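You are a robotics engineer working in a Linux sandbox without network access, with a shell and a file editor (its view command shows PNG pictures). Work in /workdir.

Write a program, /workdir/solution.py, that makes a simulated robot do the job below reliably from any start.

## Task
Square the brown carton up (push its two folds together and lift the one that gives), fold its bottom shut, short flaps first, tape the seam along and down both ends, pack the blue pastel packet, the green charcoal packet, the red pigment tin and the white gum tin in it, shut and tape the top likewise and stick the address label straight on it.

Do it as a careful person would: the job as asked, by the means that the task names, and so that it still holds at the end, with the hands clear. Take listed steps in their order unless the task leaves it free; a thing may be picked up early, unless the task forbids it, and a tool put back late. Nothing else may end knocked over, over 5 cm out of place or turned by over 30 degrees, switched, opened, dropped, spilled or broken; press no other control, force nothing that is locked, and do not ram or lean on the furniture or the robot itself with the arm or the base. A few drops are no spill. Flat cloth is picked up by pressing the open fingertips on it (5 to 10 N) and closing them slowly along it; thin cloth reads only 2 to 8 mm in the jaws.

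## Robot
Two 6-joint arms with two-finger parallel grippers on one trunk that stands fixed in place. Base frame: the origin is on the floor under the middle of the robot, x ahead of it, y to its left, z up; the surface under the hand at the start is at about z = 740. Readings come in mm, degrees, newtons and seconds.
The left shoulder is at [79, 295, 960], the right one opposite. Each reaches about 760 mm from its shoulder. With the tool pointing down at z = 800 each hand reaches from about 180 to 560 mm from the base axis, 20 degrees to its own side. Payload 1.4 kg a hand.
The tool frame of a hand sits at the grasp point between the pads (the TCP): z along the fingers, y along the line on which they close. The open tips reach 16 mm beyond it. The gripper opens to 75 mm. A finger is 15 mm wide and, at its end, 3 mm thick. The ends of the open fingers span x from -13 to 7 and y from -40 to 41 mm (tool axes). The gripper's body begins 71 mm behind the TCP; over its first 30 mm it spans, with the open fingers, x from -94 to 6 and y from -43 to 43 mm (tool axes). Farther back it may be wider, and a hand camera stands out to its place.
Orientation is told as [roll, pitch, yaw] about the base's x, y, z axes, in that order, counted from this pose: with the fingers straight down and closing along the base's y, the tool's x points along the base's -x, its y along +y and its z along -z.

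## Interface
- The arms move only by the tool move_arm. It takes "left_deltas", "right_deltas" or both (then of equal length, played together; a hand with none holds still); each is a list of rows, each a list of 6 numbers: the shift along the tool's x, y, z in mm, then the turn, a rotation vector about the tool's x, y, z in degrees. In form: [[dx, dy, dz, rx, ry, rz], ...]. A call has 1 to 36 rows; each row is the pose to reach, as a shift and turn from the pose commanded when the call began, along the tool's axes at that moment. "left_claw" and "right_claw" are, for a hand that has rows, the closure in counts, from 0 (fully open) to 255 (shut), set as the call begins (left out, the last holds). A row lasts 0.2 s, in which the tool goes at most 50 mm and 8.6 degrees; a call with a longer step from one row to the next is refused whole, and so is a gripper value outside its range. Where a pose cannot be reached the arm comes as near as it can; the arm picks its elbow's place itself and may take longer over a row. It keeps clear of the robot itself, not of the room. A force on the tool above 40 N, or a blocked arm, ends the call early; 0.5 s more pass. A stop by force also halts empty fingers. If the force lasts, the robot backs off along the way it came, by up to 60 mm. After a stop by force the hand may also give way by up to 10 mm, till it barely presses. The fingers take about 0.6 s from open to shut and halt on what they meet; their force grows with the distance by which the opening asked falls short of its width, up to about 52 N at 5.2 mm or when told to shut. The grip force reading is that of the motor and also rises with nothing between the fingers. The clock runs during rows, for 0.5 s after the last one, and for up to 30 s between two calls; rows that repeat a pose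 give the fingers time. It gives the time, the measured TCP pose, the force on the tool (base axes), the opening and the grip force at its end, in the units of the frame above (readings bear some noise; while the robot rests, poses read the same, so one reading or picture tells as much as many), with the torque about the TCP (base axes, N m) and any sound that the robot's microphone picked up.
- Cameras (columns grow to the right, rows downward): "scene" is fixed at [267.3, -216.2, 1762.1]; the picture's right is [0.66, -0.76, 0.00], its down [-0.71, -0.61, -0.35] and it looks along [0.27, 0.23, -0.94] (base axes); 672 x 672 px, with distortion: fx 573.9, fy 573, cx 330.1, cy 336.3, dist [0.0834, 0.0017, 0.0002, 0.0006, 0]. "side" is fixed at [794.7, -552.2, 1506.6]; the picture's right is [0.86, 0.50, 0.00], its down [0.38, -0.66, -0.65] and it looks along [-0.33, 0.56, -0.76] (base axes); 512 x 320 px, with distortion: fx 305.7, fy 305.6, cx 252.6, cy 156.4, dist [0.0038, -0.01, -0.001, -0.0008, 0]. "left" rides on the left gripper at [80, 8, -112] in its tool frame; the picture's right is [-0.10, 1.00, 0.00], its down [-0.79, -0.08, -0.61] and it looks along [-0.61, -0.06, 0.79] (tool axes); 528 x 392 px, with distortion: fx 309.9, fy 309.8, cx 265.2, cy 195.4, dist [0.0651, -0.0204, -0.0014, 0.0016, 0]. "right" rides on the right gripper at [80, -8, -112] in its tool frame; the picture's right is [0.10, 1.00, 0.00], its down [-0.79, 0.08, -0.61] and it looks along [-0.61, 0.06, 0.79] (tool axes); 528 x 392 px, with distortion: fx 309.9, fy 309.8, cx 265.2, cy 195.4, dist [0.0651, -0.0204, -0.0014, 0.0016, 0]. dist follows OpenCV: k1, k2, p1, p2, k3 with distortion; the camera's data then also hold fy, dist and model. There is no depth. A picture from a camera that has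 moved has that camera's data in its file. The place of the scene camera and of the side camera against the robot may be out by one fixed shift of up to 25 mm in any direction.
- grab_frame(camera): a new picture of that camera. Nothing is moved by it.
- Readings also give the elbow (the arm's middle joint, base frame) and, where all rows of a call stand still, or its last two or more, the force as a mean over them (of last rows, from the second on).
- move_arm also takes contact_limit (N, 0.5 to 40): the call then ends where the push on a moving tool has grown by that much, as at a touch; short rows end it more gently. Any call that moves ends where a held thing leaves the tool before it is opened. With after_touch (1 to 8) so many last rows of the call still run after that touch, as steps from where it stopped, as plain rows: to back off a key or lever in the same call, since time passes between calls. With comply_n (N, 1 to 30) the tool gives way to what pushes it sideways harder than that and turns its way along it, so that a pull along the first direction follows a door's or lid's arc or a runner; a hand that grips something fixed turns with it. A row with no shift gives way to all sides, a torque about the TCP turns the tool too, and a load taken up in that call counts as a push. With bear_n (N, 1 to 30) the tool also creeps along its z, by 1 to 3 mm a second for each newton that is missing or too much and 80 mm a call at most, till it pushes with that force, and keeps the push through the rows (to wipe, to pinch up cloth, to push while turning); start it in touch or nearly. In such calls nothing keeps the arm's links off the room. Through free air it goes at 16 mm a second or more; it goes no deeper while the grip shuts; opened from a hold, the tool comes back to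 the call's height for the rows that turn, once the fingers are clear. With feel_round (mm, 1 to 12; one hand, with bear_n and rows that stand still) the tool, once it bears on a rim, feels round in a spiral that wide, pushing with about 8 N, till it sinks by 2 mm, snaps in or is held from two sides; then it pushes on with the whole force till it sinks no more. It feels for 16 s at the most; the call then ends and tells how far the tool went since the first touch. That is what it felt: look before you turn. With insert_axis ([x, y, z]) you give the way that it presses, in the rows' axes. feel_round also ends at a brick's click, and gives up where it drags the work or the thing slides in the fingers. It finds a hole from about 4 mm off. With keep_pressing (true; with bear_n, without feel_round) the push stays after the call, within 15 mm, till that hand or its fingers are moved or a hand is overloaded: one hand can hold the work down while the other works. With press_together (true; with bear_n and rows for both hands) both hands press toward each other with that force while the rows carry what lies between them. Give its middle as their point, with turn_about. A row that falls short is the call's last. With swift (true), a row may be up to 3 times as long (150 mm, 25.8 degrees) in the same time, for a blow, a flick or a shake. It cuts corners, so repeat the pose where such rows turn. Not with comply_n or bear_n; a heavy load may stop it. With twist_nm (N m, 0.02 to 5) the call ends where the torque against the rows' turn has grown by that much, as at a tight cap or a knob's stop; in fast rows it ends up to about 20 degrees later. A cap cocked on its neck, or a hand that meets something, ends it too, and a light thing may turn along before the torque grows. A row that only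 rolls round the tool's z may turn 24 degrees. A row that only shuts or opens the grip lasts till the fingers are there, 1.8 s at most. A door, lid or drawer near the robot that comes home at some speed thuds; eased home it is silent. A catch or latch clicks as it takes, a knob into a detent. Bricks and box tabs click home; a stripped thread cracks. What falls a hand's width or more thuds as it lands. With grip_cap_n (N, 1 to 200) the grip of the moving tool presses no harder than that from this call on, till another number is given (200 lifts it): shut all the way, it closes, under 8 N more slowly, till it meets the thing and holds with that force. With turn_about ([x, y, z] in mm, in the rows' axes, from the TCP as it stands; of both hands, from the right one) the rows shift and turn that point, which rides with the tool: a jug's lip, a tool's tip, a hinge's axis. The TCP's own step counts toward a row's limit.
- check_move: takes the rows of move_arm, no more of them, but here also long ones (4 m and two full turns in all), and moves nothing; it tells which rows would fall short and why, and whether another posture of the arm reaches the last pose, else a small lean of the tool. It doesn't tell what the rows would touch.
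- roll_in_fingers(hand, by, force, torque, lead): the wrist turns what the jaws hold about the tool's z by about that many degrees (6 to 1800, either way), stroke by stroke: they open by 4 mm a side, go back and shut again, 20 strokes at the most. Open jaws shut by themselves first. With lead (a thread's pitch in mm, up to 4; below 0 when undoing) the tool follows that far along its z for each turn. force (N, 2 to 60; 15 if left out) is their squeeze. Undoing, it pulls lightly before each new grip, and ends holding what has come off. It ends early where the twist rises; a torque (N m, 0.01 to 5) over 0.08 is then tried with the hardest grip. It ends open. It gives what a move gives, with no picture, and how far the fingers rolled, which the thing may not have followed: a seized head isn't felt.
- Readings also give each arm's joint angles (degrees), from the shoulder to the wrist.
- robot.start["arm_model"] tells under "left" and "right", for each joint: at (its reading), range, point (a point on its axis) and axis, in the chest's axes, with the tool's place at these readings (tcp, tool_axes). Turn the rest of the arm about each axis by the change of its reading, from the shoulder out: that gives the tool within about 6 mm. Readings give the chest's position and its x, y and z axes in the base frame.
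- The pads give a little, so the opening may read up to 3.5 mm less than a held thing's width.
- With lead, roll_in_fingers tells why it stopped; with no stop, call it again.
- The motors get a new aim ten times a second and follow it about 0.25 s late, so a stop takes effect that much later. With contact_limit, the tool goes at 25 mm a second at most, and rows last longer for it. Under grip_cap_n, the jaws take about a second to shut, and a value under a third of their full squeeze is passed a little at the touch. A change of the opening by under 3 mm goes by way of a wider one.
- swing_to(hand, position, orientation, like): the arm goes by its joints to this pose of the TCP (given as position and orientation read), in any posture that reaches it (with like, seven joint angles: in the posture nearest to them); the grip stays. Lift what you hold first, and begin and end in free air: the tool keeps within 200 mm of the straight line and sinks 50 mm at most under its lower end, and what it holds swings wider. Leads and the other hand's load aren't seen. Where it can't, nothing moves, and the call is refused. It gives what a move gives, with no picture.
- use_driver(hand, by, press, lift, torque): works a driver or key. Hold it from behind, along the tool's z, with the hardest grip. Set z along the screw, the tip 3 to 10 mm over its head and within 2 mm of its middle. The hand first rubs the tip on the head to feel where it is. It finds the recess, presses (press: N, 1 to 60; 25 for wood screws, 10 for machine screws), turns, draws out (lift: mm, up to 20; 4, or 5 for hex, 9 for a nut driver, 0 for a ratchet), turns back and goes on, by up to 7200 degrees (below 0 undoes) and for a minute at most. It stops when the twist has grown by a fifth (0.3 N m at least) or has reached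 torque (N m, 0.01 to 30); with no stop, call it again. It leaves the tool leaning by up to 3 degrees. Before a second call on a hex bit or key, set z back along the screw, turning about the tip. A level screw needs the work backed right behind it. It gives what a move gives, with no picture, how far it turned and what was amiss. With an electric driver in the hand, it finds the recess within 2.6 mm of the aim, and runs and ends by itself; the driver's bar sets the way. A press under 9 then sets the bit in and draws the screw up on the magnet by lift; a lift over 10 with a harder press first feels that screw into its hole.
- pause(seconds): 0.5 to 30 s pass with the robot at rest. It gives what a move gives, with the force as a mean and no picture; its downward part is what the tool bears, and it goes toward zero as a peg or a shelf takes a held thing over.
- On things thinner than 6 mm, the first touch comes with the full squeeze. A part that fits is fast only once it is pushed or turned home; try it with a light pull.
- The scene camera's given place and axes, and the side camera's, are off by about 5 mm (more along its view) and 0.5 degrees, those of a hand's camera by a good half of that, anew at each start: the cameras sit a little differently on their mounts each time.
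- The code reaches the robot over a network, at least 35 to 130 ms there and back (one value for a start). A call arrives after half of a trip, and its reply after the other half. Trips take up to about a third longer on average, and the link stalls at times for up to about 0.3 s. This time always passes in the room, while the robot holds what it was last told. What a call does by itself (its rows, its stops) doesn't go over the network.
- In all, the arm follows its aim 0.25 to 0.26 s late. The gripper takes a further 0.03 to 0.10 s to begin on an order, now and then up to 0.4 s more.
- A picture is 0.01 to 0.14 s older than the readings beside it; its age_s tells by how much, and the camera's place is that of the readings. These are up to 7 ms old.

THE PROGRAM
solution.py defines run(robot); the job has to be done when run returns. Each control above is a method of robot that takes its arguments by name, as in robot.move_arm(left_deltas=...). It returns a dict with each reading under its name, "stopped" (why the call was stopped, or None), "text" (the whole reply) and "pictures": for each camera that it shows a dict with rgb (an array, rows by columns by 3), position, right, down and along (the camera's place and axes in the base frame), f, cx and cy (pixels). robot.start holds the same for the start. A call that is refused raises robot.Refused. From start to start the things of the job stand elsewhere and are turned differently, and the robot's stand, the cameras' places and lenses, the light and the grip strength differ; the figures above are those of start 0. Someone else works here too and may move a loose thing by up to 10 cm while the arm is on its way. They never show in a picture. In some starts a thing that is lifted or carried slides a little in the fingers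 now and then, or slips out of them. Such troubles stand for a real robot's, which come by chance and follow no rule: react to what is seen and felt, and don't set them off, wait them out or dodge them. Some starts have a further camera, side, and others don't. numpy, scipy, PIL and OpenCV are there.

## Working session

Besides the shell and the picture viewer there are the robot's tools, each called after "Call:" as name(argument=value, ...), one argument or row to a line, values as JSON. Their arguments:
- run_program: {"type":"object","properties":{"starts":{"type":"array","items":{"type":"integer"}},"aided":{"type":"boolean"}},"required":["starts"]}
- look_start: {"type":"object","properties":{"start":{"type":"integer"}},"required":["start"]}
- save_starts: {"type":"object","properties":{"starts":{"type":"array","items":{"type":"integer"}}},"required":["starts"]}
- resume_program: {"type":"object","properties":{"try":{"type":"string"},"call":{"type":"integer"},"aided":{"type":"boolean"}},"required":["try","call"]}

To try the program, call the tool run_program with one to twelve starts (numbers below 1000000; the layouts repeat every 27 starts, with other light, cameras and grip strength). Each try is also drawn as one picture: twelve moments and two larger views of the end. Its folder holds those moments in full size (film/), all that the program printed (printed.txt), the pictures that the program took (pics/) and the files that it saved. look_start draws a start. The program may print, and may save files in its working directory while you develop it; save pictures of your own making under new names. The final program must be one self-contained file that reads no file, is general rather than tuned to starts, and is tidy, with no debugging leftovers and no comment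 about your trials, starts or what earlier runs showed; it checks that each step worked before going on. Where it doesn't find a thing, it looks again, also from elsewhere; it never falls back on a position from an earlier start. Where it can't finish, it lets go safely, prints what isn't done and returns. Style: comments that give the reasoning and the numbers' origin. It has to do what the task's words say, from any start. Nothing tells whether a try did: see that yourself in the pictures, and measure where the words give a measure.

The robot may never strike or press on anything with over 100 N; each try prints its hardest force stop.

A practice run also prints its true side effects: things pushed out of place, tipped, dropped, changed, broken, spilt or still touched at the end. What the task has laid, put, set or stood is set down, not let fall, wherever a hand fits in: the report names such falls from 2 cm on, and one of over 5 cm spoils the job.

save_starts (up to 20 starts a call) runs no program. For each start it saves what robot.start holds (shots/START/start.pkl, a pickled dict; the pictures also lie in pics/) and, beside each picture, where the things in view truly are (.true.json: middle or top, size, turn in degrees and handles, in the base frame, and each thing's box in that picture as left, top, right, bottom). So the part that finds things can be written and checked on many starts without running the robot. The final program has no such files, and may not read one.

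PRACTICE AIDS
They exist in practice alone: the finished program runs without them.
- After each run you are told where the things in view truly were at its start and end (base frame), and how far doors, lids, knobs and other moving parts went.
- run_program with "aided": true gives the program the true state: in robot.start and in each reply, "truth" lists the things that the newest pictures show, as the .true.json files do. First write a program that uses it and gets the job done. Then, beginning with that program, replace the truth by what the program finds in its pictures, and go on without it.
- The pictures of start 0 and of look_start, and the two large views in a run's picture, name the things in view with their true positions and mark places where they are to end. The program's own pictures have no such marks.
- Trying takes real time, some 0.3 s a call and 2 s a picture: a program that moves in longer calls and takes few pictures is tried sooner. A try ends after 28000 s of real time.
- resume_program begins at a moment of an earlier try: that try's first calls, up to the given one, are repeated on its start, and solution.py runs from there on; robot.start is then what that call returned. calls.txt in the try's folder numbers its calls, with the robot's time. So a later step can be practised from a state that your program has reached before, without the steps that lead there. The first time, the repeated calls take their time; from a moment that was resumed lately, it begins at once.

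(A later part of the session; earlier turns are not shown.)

```bash
cd /workdir && ./mk.sh "stages(s)" && cat dev/harness.py && cat src/00_head.py src/10_geometry.py src/20_arm.py src/30_shapes.py src/35_things.py
```

```text
import pickle,io,zlib,base64,sys,time,traceback,types
np.set_printoptions(precision=1,suppress=True,linewidth=170)
_G=globals(); LOG=[]; TRUTH={}; NOW=[0.]; VIEWS=[]
def _names():
    N={id(v):k for k,v in _G.items() if isinstance(v,(type,types.FunctionType))}
    N.update({id(v):('GOODS',k) for k,v in GOODS.items()}); return N
def dumps(o):
    N=_names(); f=io.BytesIO()
    class P(pickle.Pickler):
        def persistent_id(s,x):
            if isinstance(x,Spy): return 'ROBOT'
            if isinstance(x,(type,types.FunctionType)) and id(x) in N and getattr(x,'__module__','')==__name__: return N[id(x)]
    P(f).dump(o); return zlib.compress(f.getvalue(),3)
def loads(b,robot=None):
    class U(pickle.Unpickler):
        def persistent_load(s,k): return robot if k=='ROBOT' else GOODS[k[1]] if isinstance(k,tuple) else _G[k]
    return U(io.BytesIO(zlib.decompress(b))).load()
def _vget(s):
    d=dict(s.__dict__); d['gain']=(s.image[...,:3].mean((0,1))/s.rgb.mean((0,1))); del d['image']; d['rgb']=cv2.imencode('.jpg',s.rgb[...,::-1],[1,97])[1]; d['free']=cv2.imencode('.png',s.free.astype('u1'))[1]; return d
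def _vset(s,d):
    s.__dict__.update(d); s.rgb=cv2.imdecode(d['rgb'],1)[...,::-1]; s.free=cv2.imdecode(d['free'],0)>0; s.image=cv2.GaussianBlur((s.rgb*d['gain']).astype('f4'),(0,0),.8)
    s.image=np.dstack([s.image,table_brightness(s.image,s.free)])
View.__getstate__=_vget; View.__setstate__=_vset
def log(*a):
    with open('log.txt','a') as f: print('%.1f'%NOW[0],*a,file=f)
class Spy:
    def __init__(s,r): s.r=r; s.start=r.start; s.Refused=r.Refused; s.take(r.start)
    def take(s,rep):
        NOW[0]=rep.get('time_s',NOW[0])
        for t in rep.get('truth',[]) or []: TRUTH[t['name']]=dict(t,t=NOW[0])
    def __getattr__(s,n):
        def call(**k):
            rep=getattr(s.r,n)(**k); s.take(rep)
            odd=[x for x in rep if 'out of reach' in x]
            if rep.get('stopped') or odd: log('STOP',rep.get('stopped'),[(x,rep[x]) for x in odd],[np.round(rep.get(h+'_joint angles'))for h in HANDS])
            if rep.get('heard'): log('heard',rep['heard'])
            return rep
        return call
def checkpoint(scene,stage):
    scene.body.reply={k:v for k,v in scene.body.reply.items() if k!='pictures'}
    open('ck_%s_%.2f.bin'%(stage,NOW[0]),'wb').write(dumps(scene)); log('== checkpoint',stage)
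def restore(robot):
    for t,b in sorted(RESUME.items(),key=lambda x:abs(x[0]-robot.start['time_s'])):
        if abs(t-robot.start['time_s'])<2: return loads(base64.b64decode(b),robot)
def run(robot):
    robot=Spy(robot); scene=restore(robot) or Scene(robot)
    try: main(scene)
    except Exception: print('FAILED at',NOW[0],traceback.format_exc().strip().split('\n')[-1]); log(' < '.join('%s:%d'%(f.name,f.lineno) for f in traceback.extract_tb(sys.exc_info()[2])[::-1] if f.name!='g'))
    open('views.bin','wb').write(dumps((VIEWS,TRUTH)))
TN={'blue packet':'blue pastel packet','green packet':'green charcoal packet','red tin':'red pigment tin','white tin':'white gum tin','carton':'brown carton','gun':'red tape gun','label':'address label'}
def traced(name):
    f=_G[name]
    def g(*a,**k):
        log('>',name,*[x for x in a if isinstance(x,(str,int,float))])
        try: return f(*a,**k)
        except GiveUp as e: log('!',name,e); raise
    g.__name__=name; _G[name]=g
_fit=Eyes.fit
def fit(s,thing,views,*a,**k):
    r=_fit(s,thing,views,*a,**k); log('fit',len(views),'share %.2f'%r.share,r.place,'%.1f'%heading(r.axes[:,0]),'moved',r.place-thing.place,r.shape if len(r.shape) else ''); return r
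if 'NOLOG' not in _G: Eyes.fit=fit
def tr(name):
    t=TRUTH.get(TN.get(name,name)); return t and (t['centre'],t.get('yaw'),t.get('tilt'),round(NOW[0]-t['t']))
def ctruth():
    A=[];B=[];DA=[];DB=[]; T={k[13:]:v for k,v in TRUTH.items() if k.startswith('brown carton ') and v['t']>=NOW[0]-.5}
    for s_,(a,w,h,ax) in dict(front=(0,-86.75,50.5,[1,0,0]),back=(0,86.75,50.5,[-1,0,0]),left=(-121.75,0,47,[0,0,-1]),right=(121.75,0,47,[0,0,1])).items():
        for e,sg in(('bottom',-1),('top',1)):
            t=T.get('%s %s flap'%(s_,e))
            if t:
                A.append([a,sg*h,w]);B.append(t['pivot'])
                if w: DA.append(np.array(ax)*sg*100); DB.append(np.array(t['axis'])*100)
    ang={''.join(w[0] for w in k.split()):round(t['now']) for k,t in sorted(T.items()) if 'now' in t and k!='back wall' and abs(t['now'])>1.5}
    if len(A)<3: return None,None,ang
    A=np.array(A,float);B=np.array(B,float); R=Rotation.align_vectors(np.vstack([B-B.mean(0)]+DB),np.vstack([A-A.mean(0)]+DA))[0].as_matrix()
    return B.mean(0)-R@A.mean(0),R,ang
def I(a): return ','.join(str(int(round(x))) for x in a)
def pr(body,tag='',hands=HANDS,cam='scene'):
    body.robot.grab_frame(camera=cam); c,R,ang=ctruth(); s=tag
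    for h in hands: p=body.pose(h)[0]; s+=' %s %s e %s F %s'%(h[0].upper(),I(p),I(p-body.aim(h).place),I(body.felt(h)))
    if c is not None: s+=' | c %s hd %.0f up %s'%(I(c),heading(R[:,0]),I(100*R[2]))
    log(s,' '.join('%s=%d'%x for x in ang.items()))
WATCH=[0]; _move=Body.move
def move(s,goals,*a,**k):
    _move(s,goals,*a,**k)
    if WATCH[0]: pr(s,'',list(goals))
Body.move=move
_picture=Scene.picture
def picture(s,hand):
    v=_picture(s,hand)
    if 'NOLOG' not in _G and WATCH[0]: VIEWS.append((v,ctruth(),NOW[0]))
    return v
Scene.picture=picture
"""Make up, pack, tape and label a carton with two soft arms and their hand cameras."""
import re
from collections import namedtuple
from copy import copy

import cv2
import numpy as np
from scipy.linalg import block_diag
from scipy.spatial.distance import cdist
from scipy.spatial.transform import Rotation


# ---------------------------------------------------------------- geometry
# Lengths are in mm, angles in degrees, forces in N.  A pose is (place, axes), the axes as columns.

X, Y, Z = np.eye(3)
ORIGIN = np.zeros(3)
TABLE = 740.0


def vec(*values):
    return np.array(values, float)


def norm(v):
    return np.linalg.norm(v, axis=-1)


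def unit(v):
    v = np.asarray(v, float)
    return v / norm(v)[..., None]


def cs(angle):
    return np.cos(np.radians(angle)), np.sin(np.radians(angle))


def wrap(angle, period=360):
    return (angle + period / 2) % period - period / 2


def from_rotvec(v):
    return Rotation.from_rotvec(v, degrees=True).as_matrix()


def to_rotvec(R):
    return Rotation.from_matrix(R).as_rotvec(degrees=True)


def turn(axis, angle):
    return from_rotvec(np.multiply.outer(angle, unit(axis)))


def about(k, angle):
    """Turn about base axis number k; the angle may be an array."""
    c, s = cs(angle)
    R = np.zeros(np.shape(angle) + (3, 3))
    i, j = (k + 1) % 3, (k + 2) % 3
    R[..., k, k], R[..., i, i], R[..., j, j], R[..., j, i], R[..., i, j] = 1, c, c, s, -s
    return R


def rz(angle):
    return about(2, angle)


def apply(R, v):
    return (R @ np.asarray(v, float)[..., None])[..., 0]


def transposed(R):
    return np.swapaxes(R, -1, -2)


def heading(v):
    return np.degrees(np.arctan2(v[1], v[0]))


def axes_from(z, x):
    """Axes with z as given and x as near to the given one as may be."""
    z = unit(z)
    y = unit(np.cross(z, x))
    return np.stack([np.cross(y, z), y, z], -1)


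def pose_step(a, b):
    """Shift and rotation vector from pose a to pose b, in a's axes."""
    back = transposed(a[1])
    return np.concatenate([apply(back, b[0] - a[0]), to_rotvec(back @ b[1])], -1)


def stepped(pose, step):
    return pose[0] + apply(pose[1], step[..., :3]), pose[1] @ from_rotvec(step[..., 3:])


def poses_between(a, b, n):
    return stepped(a, np.outer(np.linspace(0, 1, n), pose_step(a, b)))


def chained(a, b):
    return a[0] + apply(a[1], b[0]), a[1] @ b[1]


def inverse(pose):
    back = transposed(pose[1])
    return -apply(back, pose[0]), back


# ---------------------------------------------------------------- the arms

HANDS = ("left", "right")
SIDE = {"left": -1, "right": 1}
# The six joints that move (the third reading is a dummy), their ranges, and the link lengths
# from robot.start["arm_model"].  The ranges of the first two are cut to keep the elbow off the trunk.
JOINTS = [0, 1, 3, 4, 5, 6]
RANGE = np.array([[-75, 110], [-38, 118], [2, 175], [-88, 88], [2, 178], [-118, 118]], float)
UPPER_ARM, FOREARM, FOREARM_CRANK, WRIST = 264.0, 252.25, 13.76, 74.0
FLANGE = vec(44, 0, 166.3)
DOWN = np.diag([-1.0, 1.0, -1.0])

Chain = namedtuple("Chain", "place axes points hinges")


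def shoulder(hand):
    return vec(60, -300 * SIDE[hand], 960)


def nominal_chain(hand, q):
    """Tool pose, joint places and joint axes as the robot reckons them, for any array of postures."""
    s = SIDE[hand]
    q1, q2, q3, q4, q5, q6 = np.moveaxis(q, -1, 0)
    swing = rz(s * q1)
    out, across, up = np.moveaxis(swing, -1, 0)

    def link(length, angle):
        c, sn = cs(np.asarray(angle)[..., None])
        return length * (sn * out + c * up)

    p1 = shoulder(hand) + 0 * out
    p2 = p1 + 20 * out
    p3 = p2 + link(UPPER_ARM, q2)
    p4 = p3 + link(FOREARM, q2 + q3 - FOREARM_CRANK)
    p5 = p4 + link(WRIST, q2 + q3 + q4)
    wrist = swing @ about(1, q2 + q3 + q4)
    R = wrist @ about(0, s * (q5 - 90)) @ rz(s * q6)
    return Chain(p5 + R @ FLANGE, R, np.stack([p1, p2, p3, p4, p5, p5], -2),
                 np.stack([s * up, across, across, across, s * wrist[..., 0], s * R[..., 2]], -2))


def nominal_joints(hand, place, R):
    """Joint angles for a tool pose, and by how many mm the arm could stretch further."""
    s = SIDE[hand]
    w = place - R @ FLANGE - shoulder(hand)
    swing = np.degrees(np.arctan2(w[..., 1], w[..., 0]))
    Q = rz(-swing) @ R
    pitch = wrap(np.degrees(np.arctan2(Q[..., 0, 2], Q[..., 2, 2])) - 120) + 120
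    r = np.hypot(w[..., 0], w[..., 1]) - 20 - WRIST * cs(pitch)[1]
    z = w[..., 2] - WRIST * cs(pitch)[0]
    span = np.hypot(r, z)
    bend = np.arccos(np.clip((span ** 2 - UPPER_ARM ** 2 - FOREARM ** 2) / (2 * UPPER_ARM * FOREARM), -1, 1))
    q2 = np.degrees(np.arctan2(r, z) - np.arctan2(FOREARM * np.sin(bend), UPPER_ARM + FOREARM * np.cos(bend)))
    q3 = np.degrees(bend) + FOREARM_CRANK
    q5 = 90 + s * np.degrees(np.arcsin(np.clip(-Q[..., 1, 2], -1, 1)))
    q6 = s * np.degrees(np.arctan2(Q[..., 1, 0], Q[..., 1, 1]))
    return np.stack([s * swing, q2, q3, pitch - q2 - q3, q5, q6], -1), UPPER_ARM + FOREARM - span


def torques(chain, point, force):
    """Joint torques in N m from a force at a point."""
    return (np.cross(chain.hinges, point[..., None, :] - chain.points) * np.asarray(force)[..., None, :]).sum(-1) / 1000


def gravity_torques(chain, load):
    """Torques from the arm's own weight (rough link weights in N) and from a load (weight, place in the tool)."""
    P = chain.points
    total = torques(chain, chain.place + chain.axes @ vec(-35, 0, -100), -7 * Z)
    total += torques(chain, chain.place + chain.axes @ load[1], -load[0] * Z)
    for k, weight in ((4, 4.6), (3, 8.5), (2, 12.0)):
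        total += torques(chain, (P[..., k - 1, :] + P[..., k, :]) / 2, -weight * Z) * (np.arange(6) < k)
    return total


NO_LOAD, NOTHING = (0.0, ORIGIN), np.zeros((0, 4))
# Where the hand cameras are said to sit, in the tool's axes.
MOUNT = {"left": (vec(80, 7.8, -111.5), from_rotvec(vec(-28.47, -31.35, 91.73))),
         "right": (vec(80, -7.8, -111.5), from_rotvec(vec(-30.55, -27.72, 81.14)))}
# The true hand lies off the read one.  The errors that explain this, to about 1 mm and 0.2 degrees:
# six joint offsets, shift and tilt of the arm's foot, shift and tilt of the camera, and the
# bending of joints 2 to 5 in degrees per N m.  Their usual values and spreads:
ERRORS = vec(0, 0, 0, 0, 0, 0, 0, 0, -3, 0, -0.8, 0, 0, 0, 0, 0, 0, 0, 0.06, 0.1, 0.2, 0.5)
ERROR_SPREAD = vec(1, 1, 1.2, 2.7, 2.7, 2.7, 11, 4, 4, 0.4, 0.5, 0.2, 1.8, 1.8, 1.8, 0.35, 0.35, 0.35,
                   0.05, 0.12, 0.3, 0.4)


def hand_balls(opening):
    """Balls (x, y, z, radius in the tool's axes) that cover the gripper and its camera, fingertips first."""
    # For each distance from the tip: the radius, and the places along the finger's breadth.
    rows = ((4, 3, (-3, 4)), (14, 4, (-15, -6, 3)), (28, 5, (-29, -13, 2)), (43, 8, (-42, -21, -1)),
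            (59, 11, (-68, -36, -4)))
    fingers = [(x, s * (opening / 2 + r - 1), 16 - t, r) for t, r, xs in rows for x in xs for s in (-1, 1)]
    plate = [(x, y, -81, 20) for x in (-74, -44, -14) for y in (-23, 23)]
    corners = [(x, y, z, 7) for x in (-87, -1) for y in (-36, 36) for z in (-67, -94)]
    motor = [(-44, 0, z, 33) for z in (-125, -165)]
    camera = [(15, 0, -122, 12), (45, 0, -122, 12), (82, 0, -120, 25)]
    return vec(*fingers, *plate, *corners, *motor, *camera)


TIP_BALLS = 10
TIP = vec(0, 0, 16)


class Arm:
    """One arm: its true geometry as far as it is known, and what it holds."""

    def __init__(self, hand):
        self.hand = hand
        self.errors = ERRORS.copy()
        self.opening = 75.0
        self.empty()

    def empty(self):
        self.point = TIP            # the point in the tool's axes that goals refer to
        self.load = NO_LOAD
        self.held = NOTHING         # balls that cover what it holds

    def bending(self, q, errors, load):
        torque = gravity_torques(nominal_chain(self.hand, q), load)
        give = np.concatenate([0 * errors[..., :1], errors[..., 18:], 0 * errors[..., :1]], -1)
        # The last joints also have a little play, taken up on the side to which gravity pulls.
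        return errors[..., :6] + give * torque + vec(0, 0, 0, 0.05, 0.1, 0.2) * np.tanh(torque / 0.05)

    def chain(self, q, errors=None, load=None):
        """The true arm at the read joint angles q."""
        errors = self.errors if errors is None else errors
        c = nominal_chain(self.hand, q + self.bending(q, errors, load or self.load))
        tilt, foot = from_rotvec(errors[..., 9:12]), shoulder(self.hand)
        shift = foot + errors[..., 6:9] - tilt @ foot
        return Chain(apply(tilt, c.place) + shift, tilt @ c.axes,
                     c.points @ transposed(tilt) + shift[..., None, :], c.hinges @ transposed(tilt))

    def pose(self, q):
        c = self.chain(q)
        return c.place + c.axes @ self.point, c.axes

    def camera(self, q, errors=None, load=None):
        errors = self.errors if errors is None else errors
        return stepped(chained(self.chain(q, errors, load), MOUNT[self.hand]), errors[..., 12:18])

    def joints(self, place, R):
        """Read joint angles that truly give the pose, and their margin to the arm's limits in degrees."""
        back, foot = from_rotvec(self.errors[9:12]).T, shoulder(self.hand)
        place = (place - R @ self.point - foot - self.errors[6:9]) @ back.T + foot
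        q, stretch = nominal_joints(self.hand, place, back @ R + 0 * place[..., None])
        q = q - self.bending(q - self.errors[:6], self.errors, self.load)
        return q, np.minimum(np.minimum(q - RANGE[:, 0], RANGE[:, 1] - q).min(-1), stretch / 2)

    def balls(self, q, opening=None):
        """Centres and radii of balls that cover the hand, what it holds and the arm."""
        c = self.chain(q)
        own = np.vstack([hand_balls(self.opening if opening is None else opening), self.held])
        P = c.points
        # The root of the upper arm is left out: it sits on the bench and can reach nothing else.
        links = [P[..., k, :] + t * (P[..., k + 1, :] - P[..., k, :])
                 for k, ts in ((1, (0.6, 0.8, 1)), (2, np.arange(1, 7) / 6), (3, (1,))) for t in ts]
        centres = np.concatenate([c.place[..., None, :] + own[:, :3] @ transposed(c.axes), np.stack(links, -2)], -2)
        return centres, np.r_[own[:, 3], np.full(len(links), 42.0)]


# ---------------------------------------------------------------- shapes

class Prism:
    """A convex outline (anticlockwise) drawn out along z."""

    def __init__(self, outline, z0, z1):
        a = np.array(outline, float)
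        n = len(a)
        side = unit(np.roll(a, -1, 0) - a)
        self.corners = np.vstack([np.c_[a, np.full(n, z0)], np.c_[a, np.full(n, z1)]])
        self.normals = np.vstack([np.c_[side[:, 1], -side[:, 0], np.zeros(n)], -Z, Z])
        self.offsets = (self.normals @ self.corners.T).max(1)
        i = np.arange(n)
        j = (i + 1) % n
        # Each edge: its two corners and its two faces.
        self.edges = np.vstack([np.c_[i, j, i, np.full(n, n)], np.c_[i + n, j + n, i, np.full(n, n + 1)],
                                np.c_[j, j + n, i, j]])
        low, high = self.corners.min(0), self.corners.max(0)
        self.middle, self.half = (low + high) / 2, (high - low) / 2
        self.thin = self.half.min() < 3

    def hides(self, eye, points):
        """Which of the points (own axes) lie behind this body or in it, seen from the eye."""
        gap = self.offsets - 0.3 - self.normals @ eye
        rate = (points - eye) @ self.normals.T
        t = gap / np.where(np.abs(rate) < 1e-9, 1e-9, rate)
        return np.where(rate < 0, t, 0).max(1) < np.where(rate >= 0, t, 1).min(1).clip(max=1)


def block(x0, x1, y0, y1, z0, z1):
    return Prism([(x0, y0), (x1, y0), (x1, y1), (x0, y1)], z0, z1)


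def drum(x, y, radius, z0, z1):
    c, s = cs(np.arange(0, 360, 15))
    return Prism(np.c_[x + radius * c, y + radius * s], z0, z1)


# A part without a colour is only kept clear of, not looked for.
Part = namedtuple("Part", "shape pose colour")


# The carton's own axes: x along the long walls, y from the front wall to the back wall, z from the
# bottom to the top.  The sizes are inner ones, as the walls hinge at their inner faces.
LENGTH, WIDTH, HEIGHT, BOARD, FLAP = 240.0, 170.0, 101.0, 3.5, 86.0
FLAT_CORNER = 2.0


def carton_side(length, hinge, slit):
    half = length / 2
    return (block(-half, half, -BOARD / 2, BOARD / 2, -hinge, hinge), hinge,
            block(slit - half, half - slit, -BOARD / 2, BOARD / 2, 0, FLAP))


# Front, right, back, left.  The short flaps hinge one board lower, so that the long ones lie on them.
SIDES = [carton_side(LENGTH, HEIGHT / 2, 4), carton_side(WIDTH, HEIGHT / 2 - BOARD, 3)] * 2
CORNER, BOTTOM, TOP = 0, slice(1, 5), slice(5, 9)


def carton_parts(pose, shape):
    """shape: the angle between the front and left walls, then the folds of the bottom and the top flaps."""
    corner = shape[CORNER]
    end = WIDTH / 2 * vec(*cs(corner), 0)
    walls = ((-end, 0), (LENGTH / 2 * X, corner), (end, 180), (-LENGTH / 2 * X, 180 + corner))
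    parts = []
    for (middle, angle), (wall, hinge, flap), bottom, top in zip(walls, SIDES, shape[BOTTOM], shape[TOP]):
        R = rz(angle)
        frame = chained(pose, (middle - BOARD / 2 * R[:, 1], R))
        parts += [Part(wall, frame, "brown"),
                  Part(flap, chained(frame, (-hinge * Z, about(0, bottom + 180))), "brown"),
                  Part(flap, chained(frame, (hinge * Z, about(0, -top))), "brown")]
    return parts


def lying_carton_parts(pose, shape):
    """The carton on its front wall.  The pose is that wall's middle on the table, x toward the right fold."""
    upright = chained(pose, (BOARD * Z, about(0, 90)))
    return carton_parts(chained(upright, (WIDTH / 2 * vec(*cs(shape[CORNER]), 0), np.eye(3))), shape)


def rigid(*pieces):
    """The build function of a thing made of fixed (shape, colour) pieces."""
    return lambda pose, shape: [Part(piece, pose, colour) for piece, colour in pieces]


# The goods, each from the middle of its foot; x runs along a packet.
GOODS = {"blue packet": rigid((block(-50, 50, -27, 27, 0, 24), "blue")),
         "green packet": rigid((block(-55, 55, -17, 17, 0, 22), "green")),
         "red tin": rigid((drum(0, 0, 24, 0, 42), None), (drum(0, 0, 24, 35, 42), "red"),
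                          (drum(0, 0, 19, 41.8, 42.2), "white")),
         "white tin": rigid((drum(0, 0, 21, 0, 36), "pale"), (drum(0, 0, 21, 35.6, 36), "white"))}
# The tape gun, from the middle of its roller: x from the handle to the nose, z up as it lies on its side.
gun_parts = rigid((block(-295, -168, 23, 44, -14.5, 14.5), "red"), (drum(-107, 60.5, 54, -24, 24), "orange"),
                  (drum(-107, 60.5, 37, 24, 24.4), "red"), (drum(-107, 60.5, 37, -24.4, -24), "red"),
                  (drum(0, 0, 11, 25, 25.4), "black"), (drum(0, 0, 11, -25.4, -25), "black"),
                  (block(-60, 12, -12, 30, -26, 26), None), (block(-185, -160, 40, 80, -29, -20), None))
GUN_HEIGHT = 29
# What shows only when the gun is held up: the steel plate on which it lies, and the tape round the roller.
gun_underside_parts = rigid((Prism([(-183, 15), (0, -6), (4, 2), (-75, 77), (-183, 77)], -29, -26), "pale"),
                            (Prism([(-53, 60), (-10.5, -6.5), (-5, -11.5), (3, -12), (10, -7), (12, 2)], -24, 24), "orange"))
# The label from its middle, and the feeder from the middle of its foot; y runs from the label's free end.
LABEL = block(-38, 38, -57, 57, -0.3, 0.3)
label_parts = rigid((LABEL, "white"))
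feeder_parts = rigid((block(-58, 58, -50, 58, 0, 74), "black"))
LABEL_ON_FEEDER = (vec(0, -26, 75), np.eye(3))
# The instruction card is found by a strip along its lower edge, from which it leans back by 30 degrees.
card_foot_parts = rigid((block(-210, 210, 0, 50, 0, 2), "white"))


def card_parts(pose, shape):
    return [Part(block(-215, 215, -3, 30, 0, 305), chained(pose, (ORIGIN, about(0, -30))), None)]
```

Call:
run_program(
  starts=[0,1,4,6,7,8],
  aided=true,
)

```text
start 0: the program ran to its end; ended at 1262 s after 666 calls; force stops 0; side effects: none; picture: runs/057_start0/film.png
truly, at the start (base frame, mm): brown carton middle [450.0, -11.0, 742.0], turned -94.0 degrees; blue pastel packet middle [522.0, 183.0, 752.0], turned 84.0 degrees; brown carton inside top [405.0, -9.0, 828.0], turned -94.0 degrees; green charcoal packet middle [449.0, 226.0, 751.0], turned -95.0 degrees; red pigment tin middle [548.0, 316.0, 761.0], turned -129.0 degrees; white gum tin middle [680.0, 86.0, 758.0], turned 86.0 degrees; address label middle [644.0, 208.0, 815.0], turned -85.0 degrees; brown carton front bottom flap middle [356.0, -5.0, 742.0], turned to 0.0 degrees (shut 90.0, open 0.0); brown carton back bottom flap middle [345.0, -175.0, 752.0], turned to 0.0 degrees (shut 90.0, open 0.0); brown carton left bottom flap middle [362.0, 29.0, 749.0], turned to 0.0 degrees (shut 90.0, open 0.0); brown carton back wall middle [439.0, -181.0, 752.0], turned to 178.0 degrees (shut 90.0, open 0.0); brown carton left wall middle [452.0, 24.0, 749.0], turned to 2.0 degrees (shut 90.0, open 0.0); brown carton front top flap middle [543.0, -17.0, 742.0], turned to 0.0 degrees (shut 90.0, open 0.0); brown carton left top flap middle [542.0, 18.0,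 749.0], turned to 0.0 degrees (shut 90.0, open 0.0); brown carton back top flap middle [532.0, -187.0, 752.0], turned to 0.0 degrees (shut 90.0, open 0.0); label feeder middle [670.0, 210.0, 777.0], turned -85.0 degrees
truly, at the end (base frame, mm): brown carton middle [524.0, 6.0, 792.0], turned -39.0 degrees; blue pastel packet middle [501.0, -46.0, 759.0], turned 143.0 degrees; brown carton inside top [470.0, -61.0, 748.0], turned -39.0 degrees; green charcoal packet middle [465.0, -96.0, 758.0], turned 141.0 degrees; red pigment tin middle [496.0, -39.0, 792.0], turned -178.0 degrees; white gum tin middle [451.0, -88.0, 787.0], turned 48.0 degrees; address label middle [448.0, -90.0, 845.0], turned -127.0 degrees; brown carton back top flap middle [447.0, -99.0, 843.0], turned to 89.7 degrees (shut 90.0, open 0.0); brown carton back wall middle [420.0, -133.0, 792.0], turned to 92.2 degrees (shut 90.0, open 0.0); brown carton left top flap middle [411.0, -13.0, 833.0], turned to 97.6 degrees (shut 90.0, open 0.0); brown carton right top flap middle [533.0, -114.0, 832.0], turned to 99.9 degrees (shut 90.0, open 0.0); brown carton front top flap middle [497.0, -27.0, 843.0], turned to 90.2 degrees (shut 90.0, open 0.0); brown carton back bottom flap middle [447.0, -99.0, 742.0], turned to 90.0 degrees (shut 90.0, open 0.0); brown carton left wall middle [377.0, 13.0, 792.0], turned to 87.8 degrees (shut 90.0, open 0.0); brown carton right wall middle [567.0, -140.0, 792.0], turned to 87.8 degrees (shut 90.0, open 0.0); brown carton left bottom flap middle [412.0, -13.0, 745.0], turned to 89.7 degrees (shut 90.0, open 0.0)
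truly, parts that move: brown carton front bottom flap turns from 90 (shut) to 0 (open) degrees: 0 at the start, -2.4 to 90.5 on the way, 90 at the end; brown carton back bottom flap turns from 90 (shut) to 0 (open) degrees: 0 at the start, -31.7 to 90.5 on the way, 90 at the end; brown carton left bottom flap turns from 90 (shut) to 0 (open) degrees: 0 at the start, 0 to 163 on the way, 89.7 at the end; brown carton back wall turns from 90 (shut) to 0 (open) degrees: 178 at the start, 45 to 178 on the way, 92.2 at the end; brown carton left wall turns from 90 (shut) to 0 (open) degrees: 2 at the start, 2 to 135 on the way, 87.8 at the end; brown carton front top flap turns from 90 (shut) to 0 (open) degrees: 0 at the start, -1.2 to 90.4 on the way, 90.2 at the end; brown carton left top flap turns from 90 (shut) to 0 (open) degrees: 0 at the start, 0 to 162.4 on the way, 97.6 at the end; brown carton back top flap turns from 90 (shut) to 0 (open) degrees: 0 at the start, -2.2 to 89.8 on the way, 89.7 at the end
the red tin was no longer in its place; trying again

start 1: the program ran to its end; ended at 306 s after 164 calls; force stops 0; side effects: none; picture: runs/057_start1/film.png
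truly, at the start (base frame, mm): blue pastel packet middle [464.0, 185.0, 752.0], turned -95.0 degrees; brown carton inside top [460.0, -115.0, 828.0], turned -90.0 degrees; green charcoal packet middle [363.0, 136.0, 751.0], turned -60.0 degrees; red pigment tin middle [548.0, 47.0, 761.0], turned -84.0 degrees; white gum tin middle [572.0, 182.0, 758.0], turned 19.0 degrees; address label middle [670.0, 105.0, 815.0], turned -90.0 degrees; brown carton left bottom flap middle [415.0, -80.0, 749.0], turned to 0.0 degrees (shut 90.0, open 0.0); brown carton front bottom flap middle [411.0, -115.0, 742.0], turned to 0.0 degrees (shut 90.0, open 0.0); brown carton back bottom flap middle [411.0, -285.0, 752.0], turned to 0.0 degrees (shut 90.0, open 0.0); brown carton left wall middle [505.0, -80.0, 749.0], turned to 2.0 degrees (shut 90.0, open 0.0); brown carton right bottom flap middle [415.0, -320.0, 745.0], turned to -0.0 degrees (shut 90.0, open 0.0); brown carton back wall middle [505.0, -285.0, 752.0], turned to 178.0 degrees (shut 90.0, open 0.0); brown carton right wall middle [505.0, -320.0, 745.0], turned to 2.0 degrees (shut 90.0, open 0.0); brown carton left top flap middle [595.0, -80.0, 749.0], turned to 0.0 degrees (shut 90.0, open 0.0); brown carton front top flap middle [599.0, -115.0, 742.0], turned to 0.0 degrees (shut 90.0, open 0.0); brown carton back top flap middle [599.0, -285.0, 752.0], turned to 0.0 degrees (shut 90.0, open 0.0)
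truly, at the end (base frame, mm): brown carton middle [373.0, -128.0, 876.0], turned -44.0 degrees; blue pastel packet middle [408.0, 225.0, 752.0], turned -90.0 degrees; brown carton inside top [434.0, -66.0, 921.0], turned -44.0 degrees; green charcoal packet middle [479.0, 445.0, 751.0], turned 1.0 degrees; red pigment tin middle [372.0, 397.0, 761.0], turned 5.0 degrees; white gum tin middle [502.0, 365.0, 758.0], turned 19.0 degrees; address label middle [670.0, 105.0, 815.0], turned -90.0 degrees; brown carton left wall middle [348.0, 17.0, 876.0], turned to 88.2 degrees (shut 90.0, open 0.0); brown carton left bottom flap middle [378.0, -13.0, 916.0], turned to 99.9 degrees (shut 90.0, open 0.0); brown carton left top flap middle [349.0, 17.0, 787.0], turned to 0.9 degrees (shut 90.0, open 0.0); brown carton front bottom flap middle [373.0, -128.0, 970.0], turned to 0.7 degrees (shut 90.0, open 0.0); brown carton back bottom flap middle [497.0, -8.0, 970.0], turned to 1.3 degrees (shut 90.0, open 0.0); brown carton back wall middle [498.0, -7.0, 876.0], turned to 91.8 degrees (shut 90.0, open 0.0); brown carton front top flap middle [374.0, -128.0, 783.0], turned to 1.0 degrees (shut 90.0, open 0.0); brown carton right bottom flap middle [493.0, -122.0, 915.0], turned to 100.5 degrees (shut 90.0, open 0.0); brown carton back top flap middle [498.0, -8.0, 783.0], turned to 0.2 degrees (shut 90.0, open 0.0)
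truly, parts that move: brown carton left bottom flap turns from 90 (shut) to 0 (open) degrees: 0 at the start, 0 to 165.3 on the way, 99.9 at the end; brown carton front bottom flap turns from 90 (shut) to 0 (open) degrees: 0 at the start, 0 to 0.9 on the way, 0.7 at the end; brown carton back bottom flap turns from 90 (shut) to 0 (open) degrees: 0 at the start, -30.5 to 13.1 on the way, 1.3 at the end; brown carton left wall turns from 90 (shut) to 0 (open) degrees: 2 at the start, 2 to 135 on the way, 88.2 at the end; brown carton right bottom flap turns from 90 (shut) to 0 (open) degrees: -0 at the start, -0 to 166.5 on the way, 100.5 at the end; brown carton back wall turns from 90 (shut) to 0 (open) degrees: 178 at the start, 45 to 178 on the way, 91.8 at the end; brown carton right wall turns from 90 (shut) to 0 (open) degrees: 2 at the start, 2 to 135 on the way, 88.2 at the end; brown carton left top flap turns from 90 (shut) to 0 (open) degrees: 0 at the start, 0 to 0.9 on the way, 0.9 at the end
the right hand cannot reach [ 543. -167.  870.]; trying again
FAILED at 305.4 <run_path>.GiveUp: no free way for the left hand

start 4: the program ran to its end; ended at 660 s after 358 calls; force stops 0; side effects: none; picture: runs/057_start4/film.png
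truly, at the start (base frame, mm): brown carton middle [355.0, -145.0, 742.0], turned -89.0 degrees; blue pastel packet middle [486.0, 71.0, 752.0], turned -93.0 degrees; brown carton inside top [310.0, -146.0, 828.0], turned -89.0 degrees; green charcoal packet middle [288.0, 132.0, 751.0], turned 124.0 degrees; red pigment tin middle [557.0, -44.0, 761.0], turned 37.0 degrees; white gum tin middle [394.0, 92.0, 758.0], turned -105.0 degrees; address label middle [606.0, 139.0, 815.0], turned -104.0 degrees; brown carton left wall middle [354.0, -110.0, 749.0], turned to 2.0 degrees (shut 90.0, open 0.0); brown carton back wall middle [359.0, -314.0, 752.0], turned to 178.0 degrees (shut 90.0, open 0.0); brown carton front bottom flap middle [261.0, -147.0, 742.0], turned to 0.0 degrees (shut 90.0, open 0.0); brown carton left bottom flap middle [264.0, -111.0, 749.0], turned to 0.0 degrees (shut 90.0, open 0.0); brown carton back bottom flap middle [265.0, -316.0, 752.0], turned to 0.0 degrees (shut 90.0, open 0.0); brown carton front top flap middle [449.0, -143.0, 742.0], turned to 0.0 degrees (shut 90.0, open 0.0); brown carton left top flap middle [444.0, -108.0, 749.0], turned to 0.0 degrees (shut 90.0, open 0.0); brown carton right wall middle [359.0, -350.0, 745.0], turned to 2.0 degrees (shut 90.0, open 0.0); brown carton back top flap middle [452.0, -312.0, 752.0], turned to 0.0 degrees (shut 90.0, open 0.0)
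truly, at the end (base frame, mm): brown carton middle [285.0, 43.0, 876.0], turned -23.0 degrees; blue pastel packet middle [468.0, 348.0, 752.0], turned -29.0 degrees; brown carton inside top [319.0, 123.0, 921.0], turned -23.0 degrees; green charcoal packet middle [442.0, 446.0, 751.0], turned -178.0 degrees; red pigment tin middle [342.0, 376.0, 761.0], turned 21.0 degrees; white gum tin middle [328.0, 445.0, 758.0], turned -104.0 degrees; address label middle [606.0, 139.0, 815.0], turned -104.0 degrees; red tape gun middle [438.0, -631.0, 769.0], turned 38.0 degrees; brown carton back wall middle [351.0, 203.0, 876.0], turned to 89.7 degrees (shut 90.0, open 0.0); brown carton back bottom flap middle [334.0, 164.0, 927.0], turned to 90.8 degrees (shut 90.0, open 0.0)
truly, parts that move: brown carton left wall turns from 90 (shut) to 0 (open) degrees: 2 at the start, 2 to 135 on the way, 90.3 at the end; brown carton back wall turns from 90 (shut) to 0 (open) degrees: 178 at the start, 45 to 178 on the way, 89.7 at the end; brown carton front bottom flap turns from 90 (shut) to 0 (open) degrees: 0 at the start, -3.4 to 90.5 on the way, 87.1 at the end; brown carton left bottom flap turns from 90 (shut) to 0 (open) degrees: 0 at the start, 0 to 167.2 on the way, 101.3 at the end; brown carton back bottom flap turns from 90 (shut) to 0 (open) degrees: 0 at the start, -29.9 to 90.8 on the way, 90.8 at the end; brown carton front top flap turns from 90 (shut) to 0 (open) degrees: 0 at the start, -0.7 to 1.9 on the way, 0.4 at the end; brown carton left top flap turns from 90 (shut) to 0 (open) degrees: 0 at the start, 0 to 1.1 on the way, 1 at the end; brown carton right wall turns from 90 (shut) to 0 (open) degrees: 2 at the start, 2 to 135 on the way, 90.3 at the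 end
a move was stopped: stopped in row 5 (right hand): the arm was blocked; the commanded pose is now the measured one; trying again
the carton was not seen as expected; trying again
the carton was not seen as expected; trying again
FAILED at 659.7 <run_path>.GiveUp: the gun is not in the fingers

start 6: the program ran to its end; ended at 312 s after 176 calls; force stops 0; side effects: none; picture: runs/057_start6/film.png
truly, at the start (base frame, mm): brown carton middle [455.0, -65.0, 742.0], turned -90.0 degrees; blue pastel packet middle [427.0, 185.0, 752.0], turned 106.0 degrees; brown carton inside top [410.0, -65.0, 828.0], turned -90.0 degrees; green charcoal packet middle [335.0, 150.0, 751.0], turned -94.0 degrees; red pigment tin middle [531.0, 276.0, 761.0], turned -90.0 degrees; white gum tin middle [603.0, 266.0, 758.0], turned -108.0 degrees; address label middle [620.0, 155.0, 815.0], turned -90.0 degrees; brown carton left bottom flap middle [365.0, -30.0, 749.0], turned to 0.0 degrees (shut 90.0, open 0.0); brown carton front bottom flap middle [361.0, -65.0, 742.0], turned to 0.0 degrees (shut 90.0, open 0.0); brown carton back bottom flap middle [361.0, -235.0, 752.0], turned to 0.0 degrees (shut 90.0, open 0.0); brown carton left wall middle [455.0, -30.0, 749.0], turned to 2.0 degrees (shut 90.0, open 0.0); brown carton right bottom flap middle [365.0, -270.0, 745.0], turned to -0.0 degrees (shut 90.0, open 0.0); brown carton back wall middle [455.0, -235.0, 752.0], turned to 178.0 degrees (shut 90.0, open 0.0); label feeder middle [646.0, 155.0, 777.0], turned -90.0 degrees; brown carton right wall middle [455.0, -270.0, 745.0], turned to 2.0 degrees (shut 90.0, open 0.0); brown carton left top flap middle [545.0, -30.0, 749.0],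 turned to 0.0 degrees (shut 90.0, open 0.0)
truly, at the end (base frame, mm): brown carton middle [455.0, -65.0, 742.0], turned -90.0 degrees; blue pastel packet middle [427.0, 185.0, 752.0], turned 106.0 degrees; brown carton inside top [410.0, -65.0, 828.0], turned -90.0 degrees; green charcoal packet middle [435.0, 481.0, 751.0], turned -1.0 degrees; red pigment tin middle [558.0, 214.0, 761.0], turned -95.0 degrees; white gum tin middle [603.0, 266.0, 758.0], turned -108.0 degrees; address label middle [620.0, 155.0, 815.0], turned -90.0 degrees; brown carton left bottom flap middle [365.0, -30.0, 749.0], turned to 0.0 degrees (shut 90.0, open 0.0); label feeder middle [646.0, 155.0, 777.0], turned -90.0 degrees; brown carton left wall middle [455.0, -30.0, 749.0], turned to 2.0 degrees (shut 90.0, open 0.0); brown carton front bottom flap middle [361.0, -65.0, 742.0], turned to 0.0 degrees (shut 90.0, open 0.0); brown carton left top flap middle [545.0, -30.0, 749.0], turned to 0.0 degrees (shut 90.0, open 0.0); brown carton front top flap middle [549.0, -65.0, 742.0], turned to 0.0 degrees (shut 90.0, open 0.0); red tape gun middle [474.0, -486.0, 769.0], turned 10.0 degrees
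truly, parts that move: brown carton left bottom flap turns from 90 (shut) to 0 (open) degrees: 0 at the start, 0 to 0 on the way, 0 at the end; brown carton front bottom flap turns from 90 (shut) to 0 (open) degrees: 0 at the start, 0 to 0 on the way, 0 at the end; brown carton back bottom flap turns from 90 (shut) to 0 (open) degrees: 0 at the start, 0 to 0 on the way, 0 at the end; brown carton left wall turns from 90 (shut) to 0 (open) degrees: 2 at the start, 2 to 2 on the way, 2 at the end; brown carton right bottom flap turns from 90 (shut) to 0 (open) degrees: -0 at the start, -0 to -0 on the way, -0 at the end; brown carton back wall turns from 90 (shut) to 0 (open) degrees: 178 at the start, 178 to 178 on the way, 178 at the end; brown carton right wall turns from 90 (shut) to 0 (open) degrees: 2 at the start, 2 to 2 on the way, 2 at the end; brown carton left top flap turns from 90 (shut) to 0 (open) degrees: 0 at the start, 0 to 0 on the way, 0 at the end
the red tin was no longer in its place; trying again
the red tin was no longer in its place; trying again
the red tin was no longer in its place; trying again
the red tin was no longer in its place; trying again
the red tin was no longer in its place; trying again
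the red tin was no longer in its place; trying again
the red tin was no longer in its place; trying again
the red tin was no longer in its place; trying again
the red tin was no longer in its place; trying again
the red tin was no longer in its place; trying again
the red tin was no longer in its place; trying again
the red tin was no longer in its place; trying again
the red tin was no longer in its place; trying again
the red tin was no longer in its place; trying again
the red tin was no longer in its place; trying again
FAILED at 312.2 <run_path>.GiveUp: the red tin was no longer in its place

start 7: the program ran to its end; ended at 195 s after 114 calls; force stops 1, the hardest at 40 N; side effects: none; picture: runs/057_start7/film.png
truly, at the start (base frame, mm): brown carton middle [405.0, -65.0, 742.0], turned -90.0 degrees; blue pastel packet middle [365.0, 145.0, 752.0], turned -87.0 degrees; brown carton inside top [360.0, -65.0, 828.0], turned -90.0 degrees; green charcoal packet middle [285.0, 150.0, 751.0], turned -94.0 degrees; red pigment tin middle [587.0, 13.0, 761.0], turned -66.0 degrees; white gum tin middle [331.0, 257.0, 758.0], turned -75.0 degrees; address label middle [570.0, 155.0, 815.0], turned -90.0 degrees; red tape gun middle [424.0, -486.0, 769.0], turned 10.0 degrees; brown carton left bottom flap middle [315.0, -30.0, 749.0], turned to 0.0 degrees (shut 90.0, open 0.0); brown carton left wall middle [405.0, -30.0, 749.0], turned to 2.0 degrees (shut 90.0, open 0.0); label feeder middle [596.0, 155.0, 777.0], turned -90.0 degrees; brown carton right bottom flap middle [315.0, -270.0, 745.0], turned to -0.0 degrees (shut 90.0, open 0.0); brown carton right wall middle [405.0, -270.0, 745.0], turned to 2.0 degrees (shut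 90.0, open 0.0); brown carton left top flap middle [495.0, -30.0, 749.0], turned to 0.0 degrees (shut 90.0, open 0.0); brown carton front bottom flap middle [311.0, -65.0, 742.0], turned to 0.0 degrees (shut 90.0, open 0.0); brown carton back bottom flap middle [311.0, -235.0, 752.0], turned to 0.0 degrees (shut 90.0, open 0.0)
truly, at the end (base frame, mm): brown carton middle [440.0, -26.0, 742.0], turned -89.0 degrees; blue pastel packet middle [327.0, 465.0, 752.0], turned -74.0 degrees; brown carton inside top [396.0, -27.0, 828.0], turned -89.0 degrees; green charcoal packet middle [448.0, 503.0, 751.0], turned 1.0 degrees; red pigment tin middle [476.0, 422.0, 761.0], turned -67.0 degrees; white gum tin middle [331.0, 257.0, 758.0], turned -75.0 degrees; address label middle [570.0, 155.0, 815.0], turned -90.0 degrees; brown carton left wall middle [439.0, 9.0, 749.0], turned to 2.0 degrees (shut 90.0, open 0.0); brown carton left top flap middle [529.0, 12.0, 748.0], turned to 0.3 degrees (shut 90.0, open 0.0); brown carton front top flap middle [534.0, -24.0, 742.0], turned to 0.0 degrees (shut 90.0, open 0.0); brown carton left bottom flap middle [349.0, 7.0, 749.0], turned to 0.0 degrees (shut 90.0, open 0.0); brown carton front bottom flap middle [346.0, -28.0, 742.0], turned to 0.0 degrees (shut 90.0, open 0.0); label feeder middle [596.0, 155.0, 777.0], turned -90.0 degrees; brown carton back wall middle [444.0, -196.0, 752.0], turned to 178.0 degrees (shut 90.0, open 0.0); brown carton back top flap middle [538.0, -193.0, 752.0], turned to 0.0 degrees (shut 90.0, open 0.0); brown carton back bottom flap middle [351.0, -198.0, 752.0], turned to 0.0 degrees (shut 90.0, open 0.0)
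truly, parts that move: brown carton left bottom flap turns from 90 (shut) to 0 (open) degrees: 0 at the start, 0 to 0 on the way, 0 at the end; brown carton left wall turns from 90 (shut) to 0 (open) degrees: 2 at the start, 2 to 2 on the way, 2 at the end; brown carton right bottom flap turns from 90 (shut) to 0 (open) degrees: -0 at the start, -0 to -0 on the way, -0 at the end; brown carton right wall turns from 90 (shut) to 0 (open) degrees: 2 at the start, 2 to 2 on the way, 2 at the end; brown carton left top flap turns from 90 (shut) to 0 (open) degrees: 0 at the start, 0 to 0.3 on the way, 0.3 at the end; brown carton front bottom flap turns from 90 (shut) to 0 (open) degrees: 0 at the start, 0 to 0 on the way, 0 at the end; brown carton back bottom flap turns from 90 (shut) to 0 (open) degrees: 0 at the start, 0 to 0 on the way, 0 at the end; brown carton back wall turns from 90 (shut) to 0 (open) degrees: 178 at the start, 178 to 178 on the way, 178 at the end
a move was stopped: stopped in row 7 (left hand): the force on the tool passed its limit at 40 N (the readings are from after the stop); the commanded pose is now the measured one; trying again
FAILED at 194.9 <run_path>.GiveUp: no free way for the left hand

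start 8: the program ran to its end; ended at 574 s after 316 calls; force stops 0; side effects: none; picture: runs/057_start8/film.png
truly, at the start (base frame, mm): brown carton middle [446.0, -180.0, 742.0], turned -78.0 degrees; blue pastel packet middle [469.0, 41.0, 752.0], turned -90.0 degrees; brown carton inside top [403.0, -189.0, 828.0], turned -78.0 degrees; green charcoal packet middle [380.0, 20.0, 751.0], turned 56.0 degrees; red pigment tin middle [734.0, -86.0, 761.0], turned -86.0 degrees; white gum tin middle [549.0, 23.0, 758.0], turned 138.0 degrees; address label middle [659.0, 73.0, 815.0], turned -120.0 degrees; brown carton left bottom flap middle [351.0, -165.0, 749.0], turned to 0.0 degrees (shut 90.0, open 0.0); brown carton front bottom flap middle [355.0, -200.0, 742.0], turned to 0.0 degrees (shut 90.0, open 0.0); brown carton left wall middle [439.0, -146.0, 749.0], turned to 2.0 degrees (shut 90.0, open 0.0); brown carton back bottom flap middle [391.0, -366.0, 752.0], turned to 0.0 degrees (shut 90.0, open 0.0); brown carton left top flap middle [527.0, -126.0, 749.0], turned to 0.0 degrees (shut 90.0, open 0.0); brown carton front top flap middle [538.0, -160.0, 742.0], turned to 0.0 degrees (shut 90.0, open 0.0); brown carton back wall middle [483.0, -346.0, 752.0], turned to 178.0 degrees (shut 90.0, open 0.0); brown carton right bottom flap middle [402.0, -399.0, 745.0], turned to -0.0 degrees (shut 90.0, open 0.0); brown carton right wall middle [490.0, -380.0, 745.0], turned to 2.0 degrees (shut 90.0, open 0.0)
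truly, at the end (base frame, mm): brown carton middle [376.0, -142.0, 876.0], turned -41.0 degrees; blue pastel packet middle [382.0, 371.0, 752.0], turned -1.0 degrees; brown carton inside top [433.0, -77.0, 921.0], turned -41.0 degrees; green charcoal packet middle [485.0, 350.0, 751.0], turned 90.0 degrees; red pigment tin middle [479.0, 160.0, 761.0], turned -25.0 degrees; white gum tin middle [489.0, 245.0, 758.0], turned -176.0 degrees; address label middle [659.0, 73.0, 815.0], turned -120.0 degrees; red tape gun middle [510.0, -621.0, 769.0], turned 22.0 degrees; brown carton right wall middle [527.0, -158.0, 876.0], turned to 87.8 degrees (shut 90.0, open 0.0); brown carton right bottom flap middle [496.0, -129.0, 919.0], turned to 95.3 degrees (shut 90.0, open 0.0); brown carton right top flap middle [527.0, -159.0, 787.0], turned to 0.0 degrees (shut 90.0, open 0.0); brown carton front bottom flap middle [404.0, -110.0, 927.0], turned to 90.5 degrees (shut 90.0, open 0.0); carton leaflet middle [866.0, -354.0, 873.0], turned -90.0 degrees; brown carton front top flap middle [376.0, -142.0, 783.0], turned to -0.1 degrees (shut 90.0, open 0.0); brown carton back bottom flap middle [466.0, -48.0, 927.0], turned to 90.4 degrees (shut 90.0, open 0.0)
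truly, parts that move: brown carton left bottom flap turns from 90 (shut) to 0 (open) degrees: 0 at the start, 0 to 172 on the way, 104.1 at the end; brown carton front bottom flap turns from 90 (shut) to 0 (open) degrees: 0 at the start, -2.4 to 90.6 on the way, 90.5 at the end; brown carton left wall turns from 90 (shut) to 0 (open) degrees: 2 at the start, 2 to 135 on the way, 87.8 at the end; brown carton back bottom flap turns from 90 (shut) to 0 (open) degrees: 0 at the start, -27.8 to 90.4 on the way, 90.4 at the end; brown carton left top flap turns from 90 (shut) to 0 (open) degrees: 0 at the start, 0 to 0.9 on the way, 0.8 at the end; brown carton front top flap turns from 90 (shut) to 0 (open) degrees: 0 at the start, -0.1 to 4.3 on the way, -0.1 at the end; brown carton back wall turns from 90 (shut) to 0 (open) degrees: 178 at the start, 45 to 178 on the way, 92.2 at the end; brown carton right bottom flap turns from 90 (shut) to 0 (open) degrees: -0 at the start, -0 to 158 on the way, 95.3 at the end
the red tin was no longer in its place; trying again
a move through free air was stopped; trying again
the gun was no longer in its place; trying again
the gun was no longer in its place; trying again
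FAILED at 573.8 <run_path>.GiveUp: the gun was no longer in its place
```

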